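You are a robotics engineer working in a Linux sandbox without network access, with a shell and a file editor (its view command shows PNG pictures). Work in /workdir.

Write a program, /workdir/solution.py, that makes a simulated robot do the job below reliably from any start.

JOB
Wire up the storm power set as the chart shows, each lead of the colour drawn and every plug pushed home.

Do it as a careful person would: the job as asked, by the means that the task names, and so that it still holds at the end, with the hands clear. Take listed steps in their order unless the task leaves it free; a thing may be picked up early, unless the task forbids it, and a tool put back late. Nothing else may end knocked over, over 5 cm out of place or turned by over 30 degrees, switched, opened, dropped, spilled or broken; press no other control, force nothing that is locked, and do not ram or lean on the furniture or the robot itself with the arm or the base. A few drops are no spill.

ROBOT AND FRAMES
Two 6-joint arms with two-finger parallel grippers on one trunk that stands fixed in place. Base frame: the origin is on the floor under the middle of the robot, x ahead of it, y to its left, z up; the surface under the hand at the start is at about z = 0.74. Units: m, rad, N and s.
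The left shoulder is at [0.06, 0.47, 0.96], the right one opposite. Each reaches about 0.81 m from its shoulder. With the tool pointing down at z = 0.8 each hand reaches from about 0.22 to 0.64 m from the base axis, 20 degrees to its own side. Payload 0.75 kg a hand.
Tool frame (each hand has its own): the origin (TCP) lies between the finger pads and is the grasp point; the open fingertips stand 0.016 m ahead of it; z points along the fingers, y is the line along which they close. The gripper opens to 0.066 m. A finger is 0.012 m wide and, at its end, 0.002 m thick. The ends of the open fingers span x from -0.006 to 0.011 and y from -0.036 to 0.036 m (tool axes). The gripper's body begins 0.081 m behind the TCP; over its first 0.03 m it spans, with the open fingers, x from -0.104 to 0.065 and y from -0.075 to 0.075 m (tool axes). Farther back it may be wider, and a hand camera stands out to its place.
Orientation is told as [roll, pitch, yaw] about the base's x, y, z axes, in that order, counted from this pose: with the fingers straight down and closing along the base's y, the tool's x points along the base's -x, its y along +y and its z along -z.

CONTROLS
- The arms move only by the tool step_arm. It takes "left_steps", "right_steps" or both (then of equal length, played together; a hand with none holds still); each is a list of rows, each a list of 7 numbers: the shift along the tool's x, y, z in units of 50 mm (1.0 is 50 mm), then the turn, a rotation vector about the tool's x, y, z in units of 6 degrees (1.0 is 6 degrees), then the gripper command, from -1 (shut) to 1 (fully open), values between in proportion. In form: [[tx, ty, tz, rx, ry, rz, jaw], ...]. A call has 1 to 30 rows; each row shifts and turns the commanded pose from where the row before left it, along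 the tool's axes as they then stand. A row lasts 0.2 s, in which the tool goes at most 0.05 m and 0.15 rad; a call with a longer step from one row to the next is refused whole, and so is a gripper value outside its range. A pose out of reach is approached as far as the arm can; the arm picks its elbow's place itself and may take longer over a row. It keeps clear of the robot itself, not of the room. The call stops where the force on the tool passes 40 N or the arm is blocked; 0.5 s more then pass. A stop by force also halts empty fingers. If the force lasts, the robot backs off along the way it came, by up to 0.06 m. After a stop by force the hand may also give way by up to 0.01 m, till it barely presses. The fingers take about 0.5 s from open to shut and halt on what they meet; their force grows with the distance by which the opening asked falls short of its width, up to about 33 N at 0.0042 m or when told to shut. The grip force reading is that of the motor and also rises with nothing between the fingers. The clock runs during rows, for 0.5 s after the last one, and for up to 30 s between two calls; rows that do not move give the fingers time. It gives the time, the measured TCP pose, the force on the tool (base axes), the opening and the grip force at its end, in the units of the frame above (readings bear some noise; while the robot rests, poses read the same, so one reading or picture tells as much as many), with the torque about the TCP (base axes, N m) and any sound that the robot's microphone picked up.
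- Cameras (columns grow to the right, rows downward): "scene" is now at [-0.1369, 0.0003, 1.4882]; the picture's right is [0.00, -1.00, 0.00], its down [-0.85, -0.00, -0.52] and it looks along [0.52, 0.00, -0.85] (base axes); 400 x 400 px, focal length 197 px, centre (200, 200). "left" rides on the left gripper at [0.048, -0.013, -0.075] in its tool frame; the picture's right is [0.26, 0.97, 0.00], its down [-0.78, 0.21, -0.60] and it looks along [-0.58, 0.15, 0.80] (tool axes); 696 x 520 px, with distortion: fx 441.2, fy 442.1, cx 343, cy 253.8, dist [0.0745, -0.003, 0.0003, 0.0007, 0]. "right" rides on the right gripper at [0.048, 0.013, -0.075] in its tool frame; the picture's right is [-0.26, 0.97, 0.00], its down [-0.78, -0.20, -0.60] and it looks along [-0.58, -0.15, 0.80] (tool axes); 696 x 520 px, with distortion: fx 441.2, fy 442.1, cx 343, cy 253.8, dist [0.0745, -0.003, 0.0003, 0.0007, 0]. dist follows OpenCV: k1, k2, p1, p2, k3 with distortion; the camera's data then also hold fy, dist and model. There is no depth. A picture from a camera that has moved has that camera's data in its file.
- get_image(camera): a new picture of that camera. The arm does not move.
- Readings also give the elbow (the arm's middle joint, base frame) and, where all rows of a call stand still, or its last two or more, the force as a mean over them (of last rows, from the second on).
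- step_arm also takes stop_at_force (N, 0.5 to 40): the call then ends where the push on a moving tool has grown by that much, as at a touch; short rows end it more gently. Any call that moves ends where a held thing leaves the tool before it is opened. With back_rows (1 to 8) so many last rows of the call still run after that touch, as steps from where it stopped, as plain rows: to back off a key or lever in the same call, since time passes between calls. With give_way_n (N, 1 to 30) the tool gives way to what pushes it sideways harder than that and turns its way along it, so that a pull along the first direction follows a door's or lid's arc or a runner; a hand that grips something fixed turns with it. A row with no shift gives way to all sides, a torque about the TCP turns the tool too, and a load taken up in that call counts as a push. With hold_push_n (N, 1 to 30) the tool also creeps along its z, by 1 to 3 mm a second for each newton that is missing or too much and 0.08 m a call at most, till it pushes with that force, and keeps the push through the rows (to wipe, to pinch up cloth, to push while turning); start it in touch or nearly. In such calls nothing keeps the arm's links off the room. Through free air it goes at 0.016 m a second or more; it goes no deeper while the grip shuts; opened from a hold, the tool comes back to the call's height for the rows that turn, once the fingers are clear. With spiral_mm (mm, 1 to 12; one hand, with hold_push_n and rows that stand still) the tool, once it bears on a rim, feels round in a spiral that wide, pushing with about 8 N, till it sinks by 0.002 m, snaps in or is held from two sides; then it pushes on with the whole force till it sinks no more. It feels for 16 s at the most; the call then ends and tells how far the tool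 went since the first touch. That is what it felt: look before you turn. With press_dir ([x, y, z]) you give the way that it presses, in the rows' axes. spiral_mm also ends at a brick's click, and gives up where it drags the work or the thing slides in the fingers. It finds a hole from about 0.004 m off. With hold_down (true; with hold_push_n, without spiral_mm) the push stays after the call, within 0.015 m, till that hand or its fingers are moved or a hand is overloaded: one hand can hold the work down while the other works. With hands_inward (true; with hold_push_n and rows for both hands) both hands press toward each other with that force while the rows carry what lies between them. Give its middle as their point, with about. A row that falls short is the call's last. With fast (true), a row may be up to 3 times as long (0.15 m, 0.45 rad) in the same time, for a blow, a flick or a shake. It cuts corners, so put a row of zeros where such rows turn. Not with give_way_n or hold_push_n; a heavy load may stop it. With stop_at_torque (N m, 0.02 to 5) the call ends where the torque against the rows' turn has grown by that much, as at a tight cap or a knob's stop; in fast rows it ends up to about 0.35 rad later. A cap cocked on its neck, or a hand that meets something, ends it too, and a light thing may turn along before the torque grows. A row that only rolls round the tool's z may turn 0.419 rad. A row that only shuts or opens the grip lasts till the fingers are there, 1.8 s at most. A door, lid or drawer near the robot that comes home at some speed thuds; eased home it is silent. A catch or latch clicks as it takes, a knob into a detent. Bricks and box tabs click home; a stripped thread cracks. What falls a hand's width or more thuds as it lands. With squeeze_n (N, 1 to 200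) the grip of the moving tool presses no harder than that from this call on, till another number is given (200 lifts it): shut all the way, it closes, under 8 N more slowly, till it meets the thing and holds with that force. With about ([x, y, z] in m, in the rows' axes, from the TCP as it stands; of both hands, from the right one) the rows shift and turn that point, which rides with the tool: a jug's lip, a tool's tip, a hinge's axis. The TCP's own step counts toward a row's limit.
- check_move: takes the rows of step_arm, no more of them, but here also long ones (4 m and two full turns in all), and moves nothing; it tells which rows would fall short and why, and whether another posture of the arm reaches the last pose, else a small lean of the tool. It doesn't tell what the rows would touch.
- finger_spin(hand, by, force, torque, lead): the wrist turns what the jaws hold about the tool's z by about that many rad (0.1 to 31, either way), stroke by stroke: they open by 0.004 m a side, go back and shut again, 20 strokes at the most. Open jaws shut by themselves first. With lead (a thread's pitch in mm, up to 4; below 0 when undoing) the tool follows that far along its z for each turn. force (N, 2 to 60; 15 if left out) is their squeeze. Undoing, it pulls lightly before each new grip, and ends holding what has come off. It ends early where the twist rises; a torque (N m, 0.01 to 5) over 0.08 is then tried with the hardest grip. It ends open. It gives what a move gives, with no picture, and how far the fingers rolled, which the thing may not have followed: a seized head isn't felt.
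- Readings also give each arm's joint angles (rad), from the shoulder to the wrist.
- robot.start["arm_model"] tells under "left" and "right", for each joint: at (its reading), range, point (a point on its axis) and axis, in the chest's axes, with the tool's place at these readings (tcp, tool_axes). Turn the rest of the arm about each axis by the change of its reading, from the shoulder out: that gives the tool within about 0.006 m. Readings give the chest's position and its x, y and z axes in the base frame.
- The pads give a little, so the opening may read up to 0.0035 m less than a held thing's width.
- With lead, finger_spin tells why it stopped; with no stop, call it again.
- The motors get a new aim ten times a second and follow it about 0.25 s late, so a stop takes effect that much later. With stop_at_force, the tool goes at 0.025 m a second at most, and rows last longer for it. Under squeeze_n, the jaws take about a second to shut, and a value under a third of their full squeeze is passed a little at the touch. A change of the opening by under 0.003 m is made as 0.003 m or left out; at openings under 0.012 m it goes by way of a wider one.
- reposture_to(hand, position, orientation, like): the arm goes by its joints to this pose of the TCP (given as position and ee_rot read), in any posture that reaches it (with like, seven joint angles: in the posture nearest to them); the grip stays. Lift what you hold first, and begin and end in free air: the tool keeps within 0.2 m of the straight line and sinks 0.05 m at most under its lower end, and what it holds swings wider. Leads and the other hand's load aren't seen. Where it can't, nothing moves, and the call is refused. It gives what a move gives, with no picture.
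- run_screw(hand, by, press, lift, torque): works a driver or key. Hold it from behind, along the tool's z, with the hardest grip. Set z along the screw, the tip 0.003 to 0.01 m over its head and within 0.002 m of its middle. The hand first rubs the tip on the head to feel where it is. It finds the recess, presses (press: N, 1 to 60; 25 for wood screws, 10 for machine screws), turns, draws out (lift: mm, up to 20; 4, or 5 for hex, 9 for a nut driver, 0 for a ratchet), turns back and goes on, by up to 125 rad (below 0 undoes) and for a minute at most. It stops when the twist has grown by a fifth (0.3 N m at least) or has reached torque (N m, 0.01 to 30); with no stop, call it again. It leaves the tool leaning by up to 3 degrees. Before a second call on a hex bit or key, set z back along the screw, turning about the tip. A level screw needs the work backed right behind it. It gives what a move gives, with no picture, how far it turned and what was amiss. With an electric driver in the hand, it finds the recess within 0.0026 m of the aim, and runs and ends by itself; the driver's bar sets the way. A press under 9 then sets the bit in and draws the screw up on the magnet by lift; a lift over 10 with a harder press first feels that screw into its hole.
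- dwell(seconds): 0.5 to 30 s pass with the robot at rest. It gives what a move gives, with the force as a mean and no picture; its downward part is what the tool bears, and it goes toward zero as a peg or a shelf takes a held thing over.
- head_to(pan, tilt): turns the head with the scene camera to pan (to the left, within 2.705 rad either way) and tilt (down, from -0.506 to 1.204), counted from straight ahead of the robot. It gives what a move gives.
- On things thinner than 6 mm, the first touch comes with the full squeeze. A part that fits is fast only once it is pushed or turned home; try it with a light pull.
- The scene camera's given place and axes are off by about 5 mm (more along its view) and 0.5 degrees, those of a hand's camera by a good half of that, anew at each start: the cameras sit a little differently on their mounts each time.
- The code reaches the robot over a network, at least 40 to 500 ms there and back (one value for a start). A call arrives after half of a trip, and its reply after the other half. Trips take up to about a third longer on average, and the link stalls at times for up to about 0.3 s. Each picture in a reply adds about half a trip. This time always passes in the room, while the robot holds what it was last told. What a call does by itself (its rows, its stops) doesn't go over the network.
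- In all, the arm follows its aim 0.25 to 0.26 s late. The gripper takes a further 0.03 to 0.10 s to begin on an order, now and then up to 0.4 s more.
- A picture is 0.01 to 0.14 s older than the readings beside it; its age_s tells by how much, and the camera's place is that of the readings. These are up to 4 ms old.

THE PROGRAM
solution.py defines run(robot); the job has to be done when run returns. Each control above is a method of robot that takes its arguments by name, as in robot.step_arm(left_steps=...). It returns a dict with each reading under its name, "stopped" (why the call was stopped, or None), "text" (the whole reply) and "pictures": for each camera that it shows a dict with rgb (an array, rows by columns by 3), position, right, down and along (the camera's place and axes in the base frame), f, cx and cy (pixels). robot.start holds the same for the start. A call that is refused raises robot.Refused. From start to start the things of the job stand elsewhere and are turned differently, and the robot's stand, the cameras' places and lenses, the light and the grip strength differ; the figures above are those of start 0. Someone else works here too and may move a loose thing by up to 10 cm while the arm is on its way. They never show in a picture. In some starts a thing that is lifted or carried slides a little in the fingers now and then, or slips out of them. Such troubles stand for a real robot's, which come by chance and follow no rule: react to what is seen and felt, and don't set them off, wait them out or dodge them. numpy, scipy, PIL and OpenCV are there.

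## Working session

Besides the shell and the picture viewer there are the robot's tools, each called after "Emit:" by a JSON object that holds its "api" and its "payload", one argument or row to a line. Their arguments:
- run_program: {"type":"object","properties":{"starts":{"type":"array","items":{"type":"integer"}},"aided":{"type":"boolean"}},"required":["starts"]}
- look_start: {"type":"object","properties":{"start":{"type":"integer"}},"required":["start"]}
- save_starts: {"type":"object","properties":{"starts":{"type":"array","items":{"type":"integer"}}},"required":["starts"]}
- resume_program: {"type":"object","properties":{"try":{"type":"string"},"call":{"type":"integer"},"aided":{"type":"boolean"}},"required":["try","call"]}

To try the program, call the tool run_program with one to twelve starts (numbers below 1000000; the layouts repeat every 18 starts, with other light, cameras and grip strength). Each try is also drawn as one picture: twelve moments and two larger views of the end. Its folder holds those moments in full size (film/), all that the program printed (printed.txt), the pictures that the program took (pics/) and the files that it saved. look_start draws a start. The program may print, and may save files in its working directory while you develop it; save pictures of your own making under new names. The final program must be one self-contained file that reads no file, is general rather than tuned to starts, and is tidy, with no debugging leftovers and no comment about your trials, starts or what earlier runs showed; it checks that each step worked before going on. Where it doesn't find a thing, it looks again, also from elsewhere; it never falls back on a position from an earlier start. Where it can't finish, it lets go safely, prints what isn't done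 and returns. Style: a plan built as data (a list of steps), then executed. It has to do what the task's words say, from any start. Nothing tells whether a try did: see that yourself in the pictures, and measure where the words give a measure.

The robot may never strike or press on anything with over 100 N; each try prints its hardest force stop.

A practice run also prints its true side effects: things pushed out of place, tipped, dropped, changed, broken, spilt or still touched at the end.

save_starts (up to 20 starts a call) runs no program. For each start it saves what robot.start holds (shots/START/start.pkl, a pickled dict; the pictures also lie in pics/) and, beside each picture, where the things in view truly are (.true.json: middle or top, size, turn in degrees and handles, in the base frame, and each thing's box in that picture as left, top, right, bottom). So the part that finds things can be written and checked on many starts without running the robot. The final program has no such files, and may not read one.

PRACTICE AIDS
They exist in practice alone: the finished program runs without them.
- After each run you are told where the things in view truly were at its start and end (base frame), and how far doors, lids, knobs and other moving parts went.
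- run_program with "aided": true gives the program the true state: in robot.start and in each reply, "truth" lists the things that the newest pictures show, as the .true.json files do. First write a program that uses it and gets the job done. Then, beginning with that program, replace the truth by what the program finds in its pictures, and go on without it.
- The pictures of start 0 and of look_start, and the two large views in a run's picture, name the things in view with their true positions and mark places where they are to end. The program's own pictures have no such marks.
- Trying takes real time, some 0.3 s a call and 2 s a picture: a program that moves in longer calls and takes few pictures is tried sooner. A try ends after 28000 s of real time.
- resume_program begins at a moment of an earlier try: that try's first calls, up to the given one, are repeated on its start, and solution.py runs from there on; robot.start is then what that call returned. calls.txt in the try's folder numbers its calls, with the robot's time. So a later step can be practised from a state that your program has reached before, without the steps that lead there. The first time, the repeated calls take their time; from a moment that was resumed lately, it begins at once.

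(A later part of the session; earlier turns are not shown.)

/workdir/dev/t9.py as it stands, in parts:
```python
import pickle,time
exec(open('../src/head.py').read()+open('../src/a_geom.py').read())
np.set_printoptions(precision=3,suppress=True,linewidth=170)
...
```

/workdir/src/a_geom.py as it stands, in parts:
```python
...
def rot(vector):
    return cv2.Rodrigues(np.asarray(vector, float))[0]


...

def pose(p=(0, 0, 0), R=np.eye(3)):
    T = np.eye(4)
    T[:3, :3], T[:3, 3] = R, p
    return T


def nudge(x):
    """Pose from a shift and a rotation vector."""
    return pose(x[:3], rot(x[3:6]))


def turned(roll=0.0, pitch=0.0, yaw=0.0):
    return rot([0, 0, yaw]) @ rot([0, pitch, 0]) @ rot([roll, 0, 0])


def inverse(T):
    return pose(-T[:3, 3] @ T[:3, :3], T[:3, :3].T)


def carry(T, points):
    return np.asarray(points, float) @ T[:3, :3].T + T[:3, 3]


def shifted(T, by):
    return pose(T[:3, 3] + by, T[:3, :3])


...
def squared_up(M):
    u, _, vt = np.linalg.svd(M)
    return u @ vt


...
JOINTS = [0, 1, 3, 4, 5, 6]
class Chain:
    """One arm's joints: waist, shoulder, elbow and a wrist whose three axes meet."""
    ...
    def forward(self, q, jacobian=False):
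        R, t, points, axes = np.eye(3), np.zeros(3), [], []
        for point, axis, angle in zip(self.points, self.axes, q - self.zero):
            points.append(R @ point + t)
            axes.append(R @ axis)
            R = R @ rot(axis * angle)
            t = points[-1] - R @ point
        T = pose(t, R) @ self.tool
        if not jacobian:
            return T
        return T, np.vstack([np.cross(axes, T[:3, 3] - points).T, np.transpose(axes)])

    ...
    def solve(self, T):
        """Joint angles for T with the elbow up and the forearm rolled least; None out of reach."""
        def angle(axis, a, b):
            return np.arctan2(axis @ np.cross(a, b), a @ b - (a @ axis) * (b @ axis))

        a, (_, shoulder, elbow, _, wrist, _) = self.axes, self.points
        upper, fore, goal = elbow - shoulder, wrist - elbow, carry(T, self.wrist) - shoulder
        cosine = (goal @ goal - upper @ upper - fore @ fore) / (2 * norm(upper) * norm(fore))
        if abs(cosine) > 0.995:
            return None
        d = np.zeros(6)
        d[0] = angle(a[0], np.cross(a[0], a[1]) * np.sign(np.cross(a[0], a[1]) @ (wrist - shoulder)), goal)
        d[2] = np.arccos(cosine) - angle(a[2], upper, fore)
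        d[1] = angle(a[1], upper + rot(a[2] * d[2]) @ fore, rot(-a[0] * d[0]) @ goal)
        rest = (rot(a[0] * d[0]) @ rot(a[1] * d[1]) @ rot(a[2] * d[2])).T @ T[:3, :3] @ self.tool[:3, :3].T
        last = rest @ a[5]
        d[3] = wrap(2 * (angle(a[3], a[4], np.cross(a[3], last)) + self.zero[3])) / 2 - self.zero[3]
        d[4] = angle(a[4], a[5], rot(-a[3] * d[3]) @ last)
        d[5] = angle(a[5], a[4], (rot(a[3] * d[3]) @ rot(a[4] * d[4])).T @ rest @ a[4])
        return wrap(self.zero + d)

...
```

```bash
cd /workdir/src; python3 - <<'E'
s=open('a_geom.py').read()
s=s.replace('''def pose(p=''','''def cross(a, b):
    return np.array([a[1] * b[2] - a[2] * b[1], a[2] * b[0] - a[0] * b[2], a[0] * b[1] - a[1] * b[0]])


def pose(p=''',1)
s=s.replace("np.vstack([np.cross(axes, T[:3, 3] - points).T, np.transpose(axes)])","np.vstack([cross(np.transpose(axes), (T[:3, 3] - points).T), np.transpose(axes)])")
s=s.replace("d[0] = angle(a[0], np.cross(a[0], a[1]) * np.sign(np.cross(a[0], a[1]) @ (wrist - shoulder)), goal)","d[0] = angle(a[0], wrist - shoulder, goal)")
s=s.replace("np.cross(","cross(")
open('a_geom.py','w').write(s)
E
cat > b_set.py <<'E'
# ---------------------------------------------------------------- the power set

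# Row axes: origin amid the controller's sockets, x into the devices, y to the left, z up.
Socket = namedtuple("Socket", "device y colour kind")
SOCKETS = {
    "solar +": Socket("solar", 0.405, "red", "banana"),
    "solar -": Socket("solar", 0.365, "black", "banana"),
    "lamp": Socket("lamp", 0.215, "white", "barrel"),
    "SUN+": Socket("controller", 0.10, "red", "banana"),
    "SUN-": Socket("controller", 0.06, "black", "banana"),
    "LAMP": Socket("controller", 0.02, "white", "usb"),
    "FAN": Socket("controller", -0.02, "green", "barrel"),
    "BAT+": Socket("controller", -0.06, "red", "banana"),
    "BAT-": Socket("controller", -0.10, "black", "banana"),
    "fan": Socket("fan", -0.215, "green", "barrel"),
    "battery +": Socket("battery", -0.365, "red", "banana"),
    "battery -": Socket("battery", -0.405, "black", "banana"),
}
SOCKET_HEIGHT = 0.038
TABLE_Z = 0.74
PAINT = {"red": (200, 40, 35), "black": (35, 35, 35), "white": (215, 215, 210), "green": (55, 150, 65),
         "solar": (160, 162, 158), "lamp": (195, 150, 20), "controller": (40, 65, 115),
         "fan": (205, 200, 195), "battery": (45, 45, 48), "hole": (15, 15, 15)}

# One finger (tool axes, y counted from its pad).
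FINGER = np.array([[-0.007, 0, 0.017], [0.007, 0, 0.017], [-0.007, 0.003, 0.017], [0.007, 0.003, 0.017],
                   [-0.027, 0, -0.06], [0.027, 0, -0.06], [-0.027, 0.03, -0.06], [0.027, 0.03, -0.06]])


E
cat > c_view.py <<'E'
# ---------------------------------------------------------------- pictures

class View:
    """One picture with its lens; T is the camera's pose in the base frame."""

    def __init__(self, picture):
        self.rgb = np.asarray(picture["rgb"], np.float32)
        self.size = np.array(self.rgb.shape[1::-1])
        self.f = np.array([picture["f"], picture.get("fy", picture["f"])])
        self.centre = np.array([picture["cx"], picture["cy"]])
        self.dist = np.array(picture.get("dist", np.zeros(5)), float)
        axes = np.array([picture["right"], picture["down"], picture["along"]], float).T
        self.T = self.read = pose(picture["position"], squared_up(axes))
        self.free = np.ones(self.rgb.shape[:2], np.float32)

    def project(self, points):
        c = (np.asarray(points, float) - self.T[:3, 3]) @ self.T[:3, :3]
        xy = c[..., :2] / np.maximum(c[..., 2:], 1e-3)
        x, y = xy[..., 0], xy[..., 1]
        r = np.minimum(x * x + y * y, 4)
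        k1, k2, p1, p2, _ = self.dist
        skew = np.stack([2 * p1 * x * y + p2 * (r + 2 * x * x), p1 * (r + 2 * y * y) + 2 * p2 * x * y], -1)
        return (xy * (1 + k1 * r + k2 * r * r)[..., None] + skew) * self.f + self.centre

    def rays(self, pixels):
        """Directions through the pixels, in base axes."""
        goal = (np.asarray(pixels, float) - self.centre) / self.f
        flat = cv2.undistortPoints(goal.reshape(-1, 1, 2), np.eye(3), self.dist).reshape(goal.shape)
        return np.concatenate([flat, np.ones_like(flat[..., :1])], -1) @ self.T[:3, :3].T

    def hull(self, points):
        """Mask of the convex body with these corners; what lies behind the lens is cut off."""
        depth = (points - self.T[:3, 3]) @ self.T[:3, 2] - 0.012
        i, j = np.nonzero(np.outer(depth > 0, depth <= 0))
        cuts = points[i] + (points[j] - points[i]) * (depth[i] / (depth[i] - depth[j]))[:, None]
        points = np.vstack([points[depth > 0], cuts])
        mask = np.zeros(self.rgb.shape[:2], np.uint8)
        if len(points) > 2:
            local = carry(inverse(self.T), points)
            ring = cv2.convexHull((local[:, :2] / local[:, 2:]).astype(np.float32))[:, 0]
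            ring = np.linspace(ring, np.roll(ring, -1, 0), 16, axis=1).reshape(-1, 2)
            outline = self.project(carry(self.T, np.c_[ring, np.ones(len(ring))]))
            cv2.fillPoly(mask, [outline.round().astype(np.int32)], 1)
        return mask

    def hide(self, points, margin):
        self.free = self.free * (1 - cv2.dilate(self.hull(points), disc(margin)))

    def sees(self, points):
        return sample(self.free, self.project(points)) > 0.9


def disc(radius):
    return cv2.getStructuringElement(cv2.MORPH_ELLIPSE, (2 * radius + 1, 2 * radius + 1))


def sample(image, pixels):
    """The image's values at any array of pixels; zero outside it."""
    flat = pixels.reshape(-1, 2).clip(-9, 9999).astype(np.float32)
    padded = np.vstack([flat, np.zeros((-len(flat) % 256, 2), np.float32)]).reshape(-1, 256, 2)
    values = cv2.remap(image, padded, None, cv2.INTER_LINEAR).reshape((-1,) + image.shape[2:])
    return values[:len(flat)].reshape(pixels.shape[:-1] + image.shape[2:])


def grid(*spans):
    return np.stack(np.meshgrid(*spans, indexing="ij"), -1)


# ---------------------------------------------------------------- sockets

def socket_zones(yz, kind, blur):
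    """Shares of hole, coloured disc, white rims and device face at points of a socket's face."""
    r = norm(yz, axis=-1)
    if kind == "usb":
        hole = np.maximum(abs(yz[..., 0]) - 0.0068, abs(yz[..., 1]) - 0.003)
    else:
        hole = r - (0.0025 if kind == "banana" else 0.00325)
    a, b, c, d = (ndtr(edge / blur) for edge in (hole, hole - 0.0005, r - 0.01056, r - 0.01157))
    return np.stack([1 - a, b - c, a - b + c - d, d], -1)


def spot_socket(view, socket, guess, reach):
    """Best match of the socket's look on the face within reach of the guess, with its score."""
    step, half = 0.0007, 19
    span = np.arange(-int(reach / step) - half, int(reach / step) + half + 1) * step
    yz = grid(span, span)
    pixels = view.project(carry(guess, np.concatenate([0 * yz[..., :1], yz], -1)))
    face = np.sqrt(cv2.GaussianBlur(sample(view.rgb, pixels), (0, 0), 0.7))
    inner = np.arange(-half, half + 1) * step
    paints = np.array([PAINT[name] for name in ("hole", socket.colour, "white", socket.device)])
    look = np.sqrt(socket_zones(grid(inner, inner), socket.kind, 0.0006) @ paints).astype(np.float32)
    score = cv2.matchTemplate(face, look, cv2.TM_CCOEFF_NORMED)
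    i, j = np.unravel_index(score.argmax(), score.shape)
    return guess @ pose([0, span[i + half], span[j + half]]), score[i, j]


def fit_socket(view, socket, guess, spread):
    """Fit the socket's rings to the pixels. Gives its pose, that pose's covariance (shift, pitch
    and yaw in its own axes) and the share of the picture's variance explained; None if unseen."""
    rim = view.project(carry(guess, grid([0], [-0.018, 0.018], [-0.018, 0.018]).reshape(-1, 3)))
    low, high = rim.min(0).astype(int).clip(0), np.minimum(rim.max(0).astype(int), view.size)
    if min(high - low) < 10:
        return None
    window = np.s_[low[1]:high[1], low[0]:high[0]]
    rays = view.rays(grid(np.arange(low[1], high[1]), np.arange(low[0], high[0]))[..., ::-1])

    def placed(x):
        return guess @ pose(x[:3], rot([0, x[3], x[4]]))

    def on_face(x, rays):
        T = placed(x)
        eye, along = carry(inverse(T), view.T[:3, 3]), rays @ T[:3, :3]
        return eye[1:] - along[..., 1:] * (eye[0] / along[..., :1])

    x, steps, spread = np.zeros(6), np.array([2e-5] * 3 + [1e-3] * 2 + [0.02]), np.r_[spread, 0.3]
    for smooth in (2.5, 1.2, 0, 0):
        r = norm(on_face(x, rays), axis=-1)
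        used = (r < (0.015 if smooth > 2 else 0.013)) & (view.free[window] > 0.5)
        if used.sum() < 150:
            return None
        pixel = np.maximum(np.hypot(*np.gradient(r))[used], 1e-5)
        seen = (cv2.GaussianBlur(view.rgb[window], (0, 0), smooth) if smooth else view.rgb[window])[used]
        weight, used_rays = np.ones(len(seen)), rays[used]

        def zones(x):
            return socket_zones(on_face(x, used_rays), socket.kind, pixel * np.hypot(smooth, 0.7 * np.exp(x[5])))

        for _ in range(3):
            B = zones(x)
            to_paints = np.linalg.solve((B.T * weight) @ B + 1e-3 * np.eye(4), B.T * weight)
            paints = to_paints @ seen
            error = seen - B @ paints
            J = np.stack([(zones(x + s) - B) @ paints / s.sum() for s in np.diag(steps)], -1).reshape(len(B), -1)
            J = (J - B @ (to_paints @ J)).reshape(-1, 3, 6)
            weight = 1 / (1 + (norm(error, axis=1) / 25) ** 2)
            Jw = (J * weight[:, None, None]).reshape(-1, 6) / 20 ** 2
            H = Jw.T @ J.reshape(-1, 6) + np.diag(spread ** -2)
            x = x + np.linalg.solve(H, Jw.T @ error.ravel() - x / spread ** 2)
    return placed(x), np.linalg.inv(H)[:5, :5], 1 - np.sum(error ** 2) / np.sum((seen - seen.mean(0)) ** 2)


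def find_row(view):
    """Rough pose of the row of devices in the scene picture: the blue controller, with the yellow
    lamp to its left. None if they don't show."""
    tint = view.rgb / (view.rgb.sum(-1, keepdims=True) + 30)
    tint = tint - np.median(tint, (0, 1))
    blue = ((tint[..., 2] - tint[..., 0]) / 0.2).clip(0, 1)
    yellow = ((tint[..., 1] - tint[..., 2]) / 0.2).clip(0, 1)
    across = np.linspace(-0.115, 0.115, 12)
    parts = [(blue, 1, grid([0.01, 0.03, 0.05], across, [0.035])),
             (blue, 1, grid([0], across, [-0.025, 0.025])),
             (blue, -1, grid([-0.02], across, [-SOCKET_HEIGHT])),
             (blue, -1, grid([0.02], [-0.155, 0.155], [-0.02, 0.02])),
             (yellow, 1, grid([0], SOCKETS["lamp"].y + np.array([-0.025, 0, 0.025]), [-0.02, 0.02]))]
    places = grid(np.arange(0.3, 0.75, 0.005), np.arange(-0.35, 0.35, 0.005), [TABLE_Z + SOCKET_HEIGHT]).reshape(-1, 3)
    score = sum(sign * np.mean([sample(image, view.project(places + p)) for p in points.reshape(-1, 3)], 0)
                for image, sign, points in parts)
    return pose(places[score.argmax()]) if score.max() > 1.2 else None


# ---------------------------------------------------------------- calibration

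class Calibration:
    """Where the row stands, and how far each arm's joints and camera are from their readings,
    fitted to all the sockets seen so far."""

    ROW = [0.03, 0.03, 0.003, 0.06]
    ARM = [0.015] * 3 + [0.05] * 3 + [0.003] * 3 + [0.006] * 3 + [0.004] + [0.002] * 3

    def __init__(self, chains, row):
        self.chains, self.first_row, self.sightings = chains, row, []
        self.spread = np.r_[self.ROW, self.ARM, self.ARM]
        self.x = np.zeros(len(self.spread))
        self.parts = {"left": np.s_[4:20], "right": np.s_[20:36]}

    def row(self, x=None):
        x = self.x if x is None else x
        return self.first_row @ pose(x[:3], turned(yaw=x[3]))

    def socket(self, name, x=None):
        return self.row(x) @ pose([0, SOCKETS[name].y, 0])

    def table(self):
        return self.row()[2, 3] - SOCKET_HEIGHT

    def tool(self, hand, q, x=None):
        """True pose of the tool at the joint readings q."""
        own = (self.x if x is None else x)[self.parts[hand]]
        return shifted(self.chains[hand].forward(q + own[:6]), own[13:16])

    def joints(self, hand, T):
        """Joint readings at which the tool truly has the pose T; None out of reach."""
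        own = self.x[self.parts[hand]]
        q = self.chains[hand].solve(shifted(T, -own[13:16]))
        return None if q is None else q - own[:6]

    def camera(self, hand, q, mount, x=None):
        return self.tool(hand, q, x) @ mount @ nudge((self.x if x is None else x)[self.parts[hand]][6:12])

    def add(self, view, found):
        """Take in the sockets found in a view: name -> (pose, covariance)."""
        seen = [(name, inverse(view.T) @ T, C + np.diag([3e-4, 2e-4, 2e-4, 0.005, 0.005]) ** 2)
                for name, (T, C) in found.items()]
        shared = np.vstack([self.sway(T, view) for T, _ in found.values()])
        noise = block_diag(*[C for _, _, C in seen]) + shared @ shared.T
        self.sightings.append((view.hand, view.q, view.mount, seen, np.linalg.inv(np.linalg.cholesky(noise))))
        for _ in range(3 if len(self.sightings) < 8 else 1):
            self.improve()

    @staticmethod
    def sway(T, view):
        """How the unmodelled play of the arm in one view shows in a socket's measured pose."""
        lever = (T[:3, 3] - view.tool[:3, 3]) @ T[:3, :3]
        J = np.eye(6)
        J[:3, 3:] = np.cross(np.eye(3), lever).T
        return J[[0, 1, 2, 4, 5]] * ([0.0007] * 3 + [0.005] * 3)

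    def misfit(self, sighting, x):
        hand, q, mount, seen, whiten = sighting
        camera, errors = self.camera(hand, q, mount, x), []
        for name, T, _ in seen:
            T = inverse(self.socket(name, x)) @ camera @ shifted(T, T[:3, 3] * x[self.parts[hand]][12])
            errors += [*T[:3, 3], -T[2, 0], T[1, 0]]
        return whiten @ errors

    def improve(self):
        H, g = np.diag(self.spread ** -2), self.x / self.spread ** 2
        for sighting in self.sightings:
            error = self.misfit(sighting, self.x)
            J = np.zeros((len(error), len(self.x)))
            for i in np.r_[0:4, self.parts[sighting[0]]]:
                J[:, i] = (self.misfit(sighting, self.x + 1e-5 * np.eye(len(self.x))[i]) - error) / 1e-5
            weight = 1 / (1 + np.mean(error ** 2) / 9) if len(self.sightings) > 4 else 1
            H, g = H + weight * J.T @ J, g + weight * J.T @ error
        self.x = self.x - np.linalg.solve(H, g)


E
cat > head.py <<'E'
from collections import namedtuple

import cv2
import numpy as np
from numpy.linalg import norm
from scipy.linalg import block_diag
from scipy.spatial.transform import Rotation
from scipy.special import ndtr

E
cd ../dev; cat > lib.py <<'E'
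import pickle,time,glob,json,sys,os
os.environ['OPENBLAS_NUM_THREADS']='1'
for _f in ['/workdir/src/head.py']+sorted(glob.glob('/workdir/src/[a-y]_*.py')): exec(compile(open(_f).read(),_f,'exec'))
np.set_printoptions(precision=2,suppress=True,linewidth=170)
def start_of(n): return pickle.load(open(f'/workdir/shots/{n}/start.pkl','rb'))
def show(ims,cols=2,name='a',gamma=0.8):
    ims=[np.ascontiguousarray((255*(np.clip(i,0,255)/255.)**gamma).astype('uint8')) for i in ims]
    while len(ims)%cols: ims.append(ims[0]*0)
    cv2.imwrite(f'/workdir/v/{name}.png',np.vstack([np.hstack(ims[j:j+cols]) for j in range(0,len(ims),cols)])[:,:,::-1])
E
cat > t10.py <<'E'
from lib import *
def mkview(l,cal):
    v=View(l['pic']);h=v.hand=l['cam'];v.q=np.array(l['read'][h+'_joint angles'])[JOINTS]
    v.mount=inverse(cal.chains[h].forward(v.q))@v.read; v.w=l['read'][h+'_grip_width']; place(v,cal); return v
def place(v,cal):
    v.T=cal.camera(v.hand,v.q,v.mount); v.tool=cal.tool(v.hand,v.q); v.free[:]=1
    for s in(-1,1): v.hide(carry(v.tool,(FINGER+[0,v.w/2,0])*[1,s,1]),4)
def calib(st):
    L=pickle.load(open(f'../runs/003_start{st}/log.pkl','rb')); s=start_of(st)
    row=find_row(View(L[0]['pic'])); cal=Calibration({h:Chain(s,h) for h in('left','right')},row); V={}
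    for i in [5,6,11,12,17,18,1,2,3,4,7,8,9,10,13,14,15,16]:
        v=V[i]=mkview(L[i],cal); found={}; t=time.time()
        for n,so in SOCKETS.items():
            g=cal.socket(n); u=v.project(g[:3,3])
            if not v.sees(g[:3,3]) or norm(g[:3,3]-v.T[:3,3])>0.35: continue
            if i in(5,6) and n not in('LAMP','FAN'): continue
            g,sc=spot_socket(v,so,g,0.05 if i in(5,6) else 0.025)
            if sc<0.7: continue
            f=fit_socket(v,so,g,[.02]*3+[.1]*2)
            if f and f[2]>0.9: found[n]=f[:2]
        if found: cal.add(v,found)
    print(st,'first',row[:3,3],cal.x[:4]*1e3,'\n',cal.x[4:20]*1e3,'\n',cal.x[20:]*1e3)
    E={}
    for sg in cal.sightings:
        for n,T,_ in sg[3]:
            T=inverse(cal.socket(n))@cal.camera(*sg[:3])@shifted(T,T[:3,3]*cal.x[cal.parts[sg[0]]][12]); E.setdefault(n,[]).append(np.r_[T[:3,3],T[1:3,0]]*1e3)
    for n in SOCKETS:
        if n in E: print('  %-10s'%n,len(E[n]),np.mean(E[n],0),np.std(E[n],0))
    for i in (19,21,22): V[i]=mkview(L[i],cal)
    for v in V.values(): place(v,cal)
    return cal,V,L
if __name__=='__main__':
  for st in (0,6,13): cal,V,L=calib(st)
E
python3 t10.py
```

```text
0 first [0.55 0.01 0.78] [-8.52 -3.41  3.87 12.26] 
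 [  0.08  -8.61   2.43 -16.85  42.03   0.63   2.51  -1.04  -1.93  -0.58   0.12  -0.51   1.02  -0.07   0.8   -0.82] 
 [-4.95 -1.36 -3.93 53.52  6.39 63.76 -1.2  -0.15  1.66 -8.08  4.61  4.78  4.02  0.11 -0.78 -0.89]
  solar +    1 [-3.5  -1.33  2.09 25.98 23.19] [0. 0. 0. 0. 0.]
  solar -    3 [ 0.5   0.32  0.06 -4.68 -6.98] [0.39 0.06 0.3  3.44 2.5 ]
  lamp       3 [-0.88 -0.01  0.26  1.14  9.42] [1.66 0.37 1.37 1.18 3.81]
  SUN+       1 [ 0.05 -0.02 -0.55 -1.03 -1.75] [0. 0. 0. 0. 0.]
  SUN-       2 [ 0.5  -0.19 -0.43 -1.76 -4.27] [0.18 0.08 0.18 0.12 0.74]
  LAMP       3 [ 0.3  -0.1  -0.53 -0.08  3.79] [0.08 0.05 0.54 1.14 2.34]
  FAN        2 [ 0.76  0.06 -0.66 -8.08 -5.04] [0.02 0.22 0.09 4.91 1.35]
  BAT+       2 [ 0.72  0.21 -0.57  0.05 -3.7 ] [0.04 0.02 0.21 0.98 2.04]
  BAT-       2 [ 0.39  0.2  -0.6   2.99  0.61] [0.01 0.02 0.21 2.37 0.97]
  fan        3 [-2.69  0.28  2.16 -1.33 -7.09] [1.25 0.2  1.61 0.95 2.6 ]
  battery +  3 [ 0.9  -0.69 -0.75  1.07 -2.02] [0.2  0.2  0.28 3.88 4.6 ]
  battery -  2 [-0.13 -0.16 -0.14  4.59  4.38] [0.34 0.09 0.13 0.12 1.1 ]
6 first [ 0.51 -0.15  0.78] [-6.49 -0.36  5.1  -5.89] 
 [ -4.31   0.25  -7.78  18.34 -12.88 -42.17   0.52  -0.73   0.82  -0.06  -1.62  -0.58   4.41   0.17   0.21   0.11] 
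 [  4.38 -12.99   9.44  -2.19 -38.57  37.85   0.15  -1.38   2.28  -1.89  -3.27  -1.79   1.96  -0.14  -0.21  -2.38]
  solar +    3 [-0.81 -0.2   0.7   2.31  3.52] [0.46 0.4  0.22 4.89 1.55]
  solar -    3 [ 0.43  0.24 -0.65 -2.32 -6.56] [0.5  0.21 0.41 1.8  2.22]
  lamp       2 [-0.28 -0.2   0.52 -0.19  3.58] [0.53 0.15 0.55 2.36 0.28]
  SUN+       2 [ 0.18  0.36 -0.16  0.37 -3.06] [0.08 0.24 0.15 0.01 1.58]
  SUN-       1 [ 0.02  0.01 -0.03  3.86 -1.69] [0. 0. 0. 0. 0.]
  LAMP       4 [ 0.35 -0.01 -0.65  1.65  5.79] [0.69 0.32 0.73 3.23 1.68]
  FAN        1 [ 0.72 -0.51 -0.25 -2.69  0.25] [0. 0. 0. 0. 0.]
  BAT+       3 [ 0.5  -0.41 -0.53 -0.48  1.24] [0.13 0.23 0.2  0.87 3.29]
  BAT-       1 [ 0.42 -0.57 -0.87  4.74 -2.13] [0. 0. 0. 0. 0.]
  fan        3 [-1.18  0.29  1.79  2.53 -3.75] [1.08 0.08 1.42 1.96 0.16]
13 first [ 0.51 -0.1   0.78] [-20.16  -5.31   2.65 -11.35] 
 [ 18.07  -7.35   2.     4.5  -28.62  25.43   1.95  -2.74   1.58  -3.8   -0.17  -1.03   5.24  -0.63   0.74  -1.5 ] 
 [-15.77  -2.41   4.14  34.3   40.89 -17.48  -1.85  -1.26   1.46   3.48   4.13   3.18   2.28   0.72  -0.71   0.32]
  solar +    3 [-0.24  0.13  0.24  0.56 -1.06] [0.29 0.26 0.25 3.08 3.11]
  solar -    3 [-0.22 -0.16  0.03 -5.27 -4.07] [0.36 0.33 0.21 7.2  3.8 ]
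  lamp       2 [ 0.9  -0.22 -1.31 -2.27  3.36] [0.63 0.02 1.11 2.9  2.99]
  SUN+       2 [-0.07  0.51 -0.17 -2.03  7.73] [ 0.28  0.46  0.07  2.51 10.81]
  SUN-       2 [-0.25 -0.08 -0.09  2.56 -2.63] [0.5  0.1  0.06 2.45 1.09]
  LAMP       3 [-0.42  0.11 -0.22  2.24 -2.31] [0.24 0.62 0.45 2.69 4.18]
  FAN        3 [-0.26  0.1  -0.24  1.12 -1.63] [0.14 0.61 0.18 1.62 5.66]
  BAT+       3 [ 0.27  0.2  -0.34  1.15 -3.73] [0.34 0.69 0.63 3.83 6.04]
  BAT-       3 [ 0.56 -0.07 -0.58  1.17 -7.44] [0.3  0.42 0.52 0.95 2.89]
  fan        2 [-1.29 -0.94  1.25 -8.66  6.35] [ 0.91  0.08  0.39  6.41 12.49]
  battery -  1 [ 0.65  0.65 -0.21  9.88 19.79] [0. 0. 0. 0. 0.]
```

```bash
cd /workdir/dev; cat > t11.py <<'E'
from t10 import *
cal,V,L=calib(0); row=cal.row(); ims=[]
def rect(v,y0,y1,x=0,px=0.0005,z0=-0.06,z1=0.10):
    g=grid(np.arange(z1,z0,-px),np.arange(y0,y1,-px)); P=np.stack([0*g[...,0]+x,g[...,1],g[...,0]],-1)
    im=sample(v.rgb,v.project(carry(row,P))).copy()
    for y in np.arange(np.ceil(y1*50)/50,y0,0.02): 
        u=int((y0-y)/px); im[:12,u]=(0,255,255); im[-12:,u]=(0,255,255); im[::6,u]=(0,255,255); cv2.putText(im,'%d'%round(y*100),(u-8,24),0,0.35,(0,255,0))
    for z in np.arange(-0.04,z1,0.02): u=int((z1-z)/px); im[u,::6]=(0,255,255); cv2.putText(im,'%d'%round(z*100),(0,u),0,0.35,(0,255,0))
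    return im
show([rect(V[7],0.47,0.27),rect(V[9],0.3,0.1),rect(V[12],0.17,-0.03),rect(V[11],0.03,-0.17),rect(V[10],-0.12,-0.32),rect(V[8],-0.28,-0.48)],3)
E
python3 t11.py >/dev/null
```

```text
Traceback (most recent call last):
  File "/workdir/dev/t11.py", line 10, in <module>
    show([rect(V[7],0.47,0.27),rect(V[9],0.3,0.1),rect(V[12],0.17,-0.03),rect(V[11],0.03,-0.17),rect(V[10],-0.12,-0.32),rect(V[8],-0.28,-0.48)],3)
                                                                                                ~~~~^^^^^^^^^^^^^^^^^^^
  File "/workdir/dev/t11.py", line 7, in rect
    u=int((y0-y)/px); im[:12,u]=(0,255,255); im[-12:,u]=(0,255,255); im[::6,u]=(0,255,255); cv2.putText(im,'%d'%round(y*100),(u-8,24),0,0.35,(0,255,0))
                      ~~^^^^^^^
IndexError: index 400 is out of bounds for axis 1 with size 400
```

View /workdir/v/a.png

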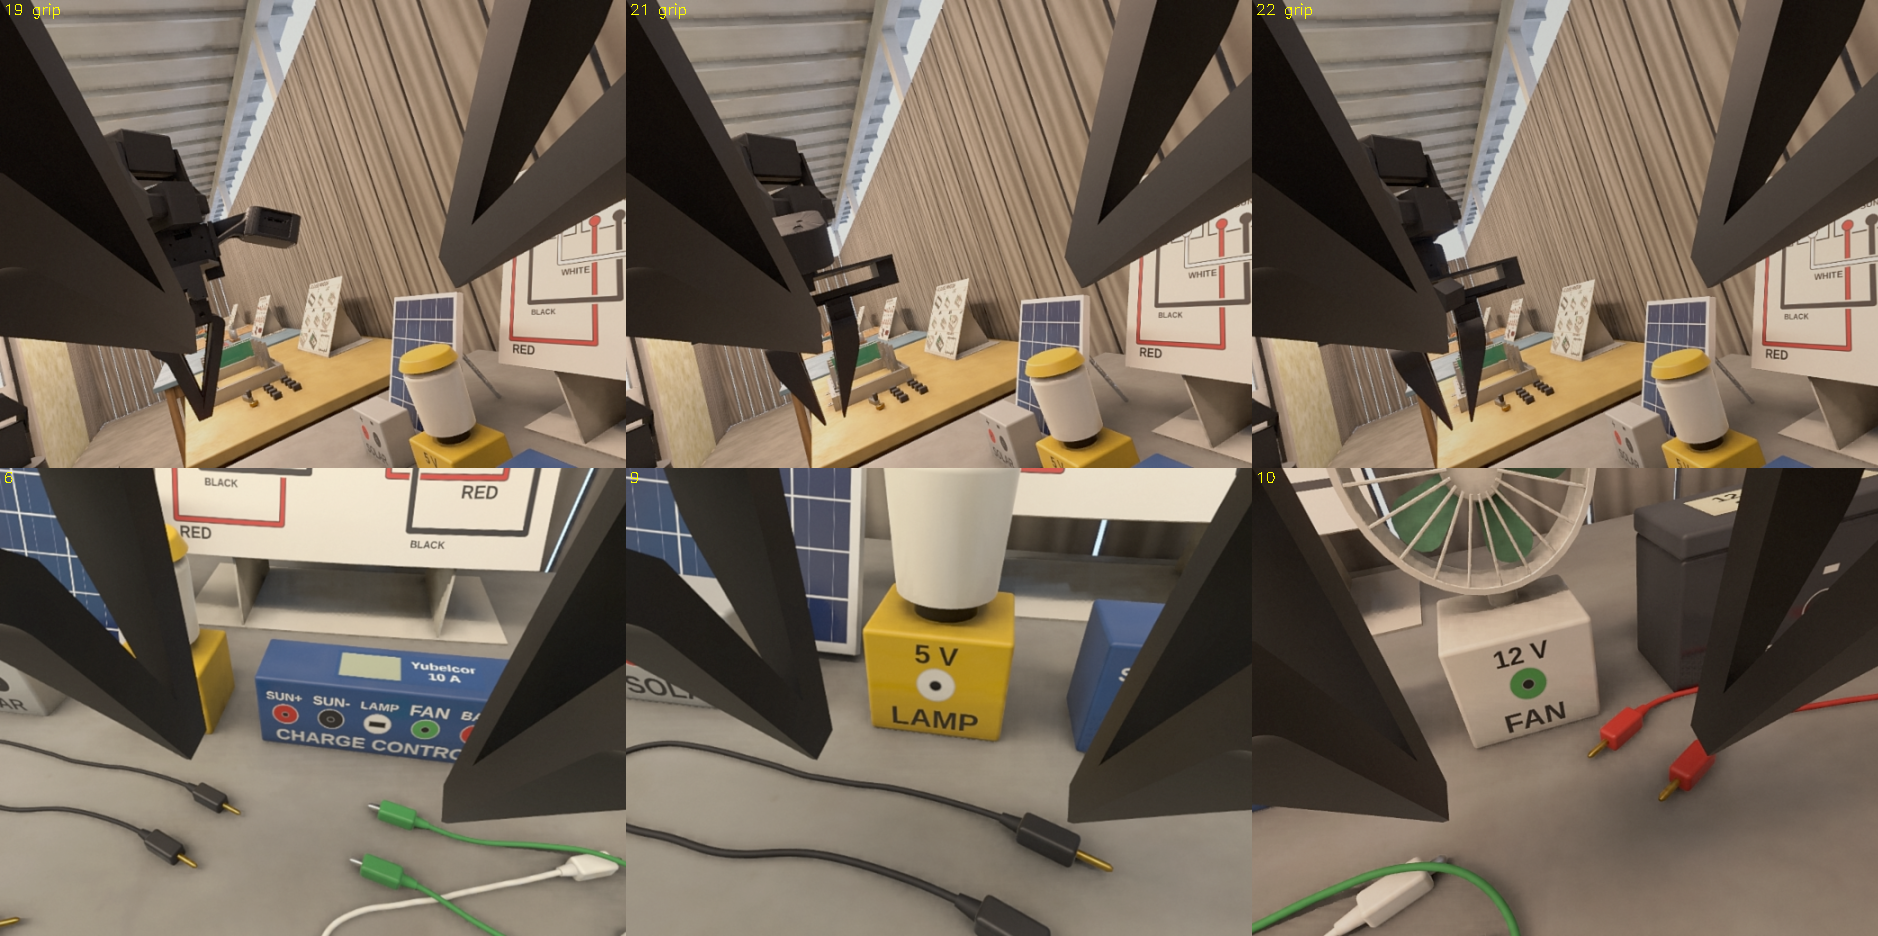

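```bash
cd /workdir/dev; sed -i 's|u=int((y0-y)/px);|u=min(int((y0-y)/px),im.shape[1]-1);|' t11.py; rm ../v/a.png; python3 t11.py >/dev/null
```

```text
(no output)
```

View /workdir/v/a.png

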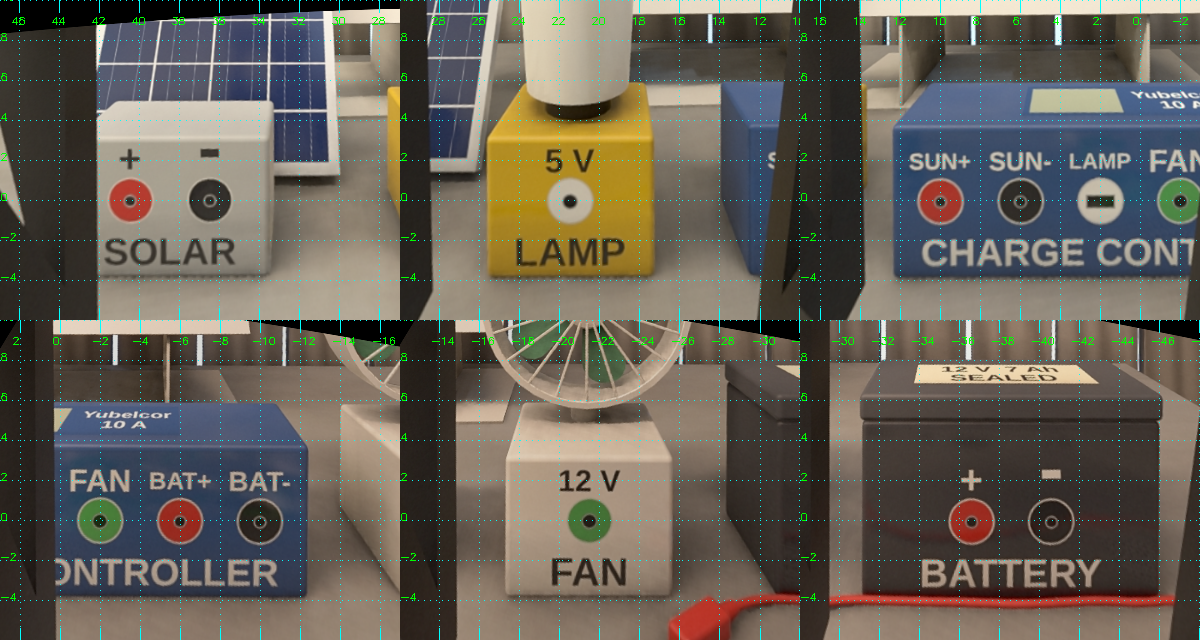

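```bash
cd /workdir/dev; cat > t12.py <<'E'
from t10 import *
cal,V,L=calib(0); row=cal.row(); ims=[]
a=np.linspace(0,2*np.pi,40)
def circ(c,r,ax): 
    u,w={'z':([1,0,0],[0,1,0]),'x':([0,1,0],[0,0,1])}[ax]; return np.array(c)+r*(np.outer(np.cos(a),u)+np.outer(np.sin(a),w))
def rectz(x0,x1,y0,y1,z): return np.array([[x0,y0,z],[x1,y0,z],[x1,y1,z],[x0,y1,z],[x0,y0,z]])
def pan(x0,x1,z1,y0,y1): return np.array([[x0,y0,-.038],[x1,y0,z1],[x1,y1,z1],[x0,y1,-.038],[x0,y0,-.038]])
C=[circ([.035,.215,.045],.03,'z'),circ([.035,.215,.125],.033,'z'),rectz(0,.07,.173,.257,.032),rectz(0,.07,-.173,-.257,.032),rectz(0,.06,-.124,.124,.038),rectz(0,.065,-.31,-.461,.063),rectz(0,.045,.333,.437,.033),
 circ([.02,-.215,.105],.06,'x'),circ([.05,-.215,.105],.06,'x'),pan(.10,.16,.17,.29,.48)]
V[0]=View(L[0]['pic'])
for i in (19,1,3,4,10,0):
    v=V[i]; im=v.rgb.copy(); k=1
    if i==0: im=cv2.resize(im,None,fx=4,fy=4,interpolation=cv2.INTER_CUBIC); k=4
    for c in C:
        c=np.linspace(c[:-1],c[1:],5,axis=1).reshape(-1,3); P=carry(row,c)
        if ((P-v.T[:3,3])@v.T[:3,2]).min()>0.02: cv2.polylines(im,[((v.project(P)+.5)*k-.5).round().astype('int32')],False,(0,255,255),1)
    ims.append(im[::-1,::-1] if i else im[350:870,420:1116])
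show([cv2.resize(ims[0][250:520,335:696],(696,520))]+ims[1:],3)
E
rm ../v/a.png; python3 t12.py >/dev/null
```

```text
(no output)
```

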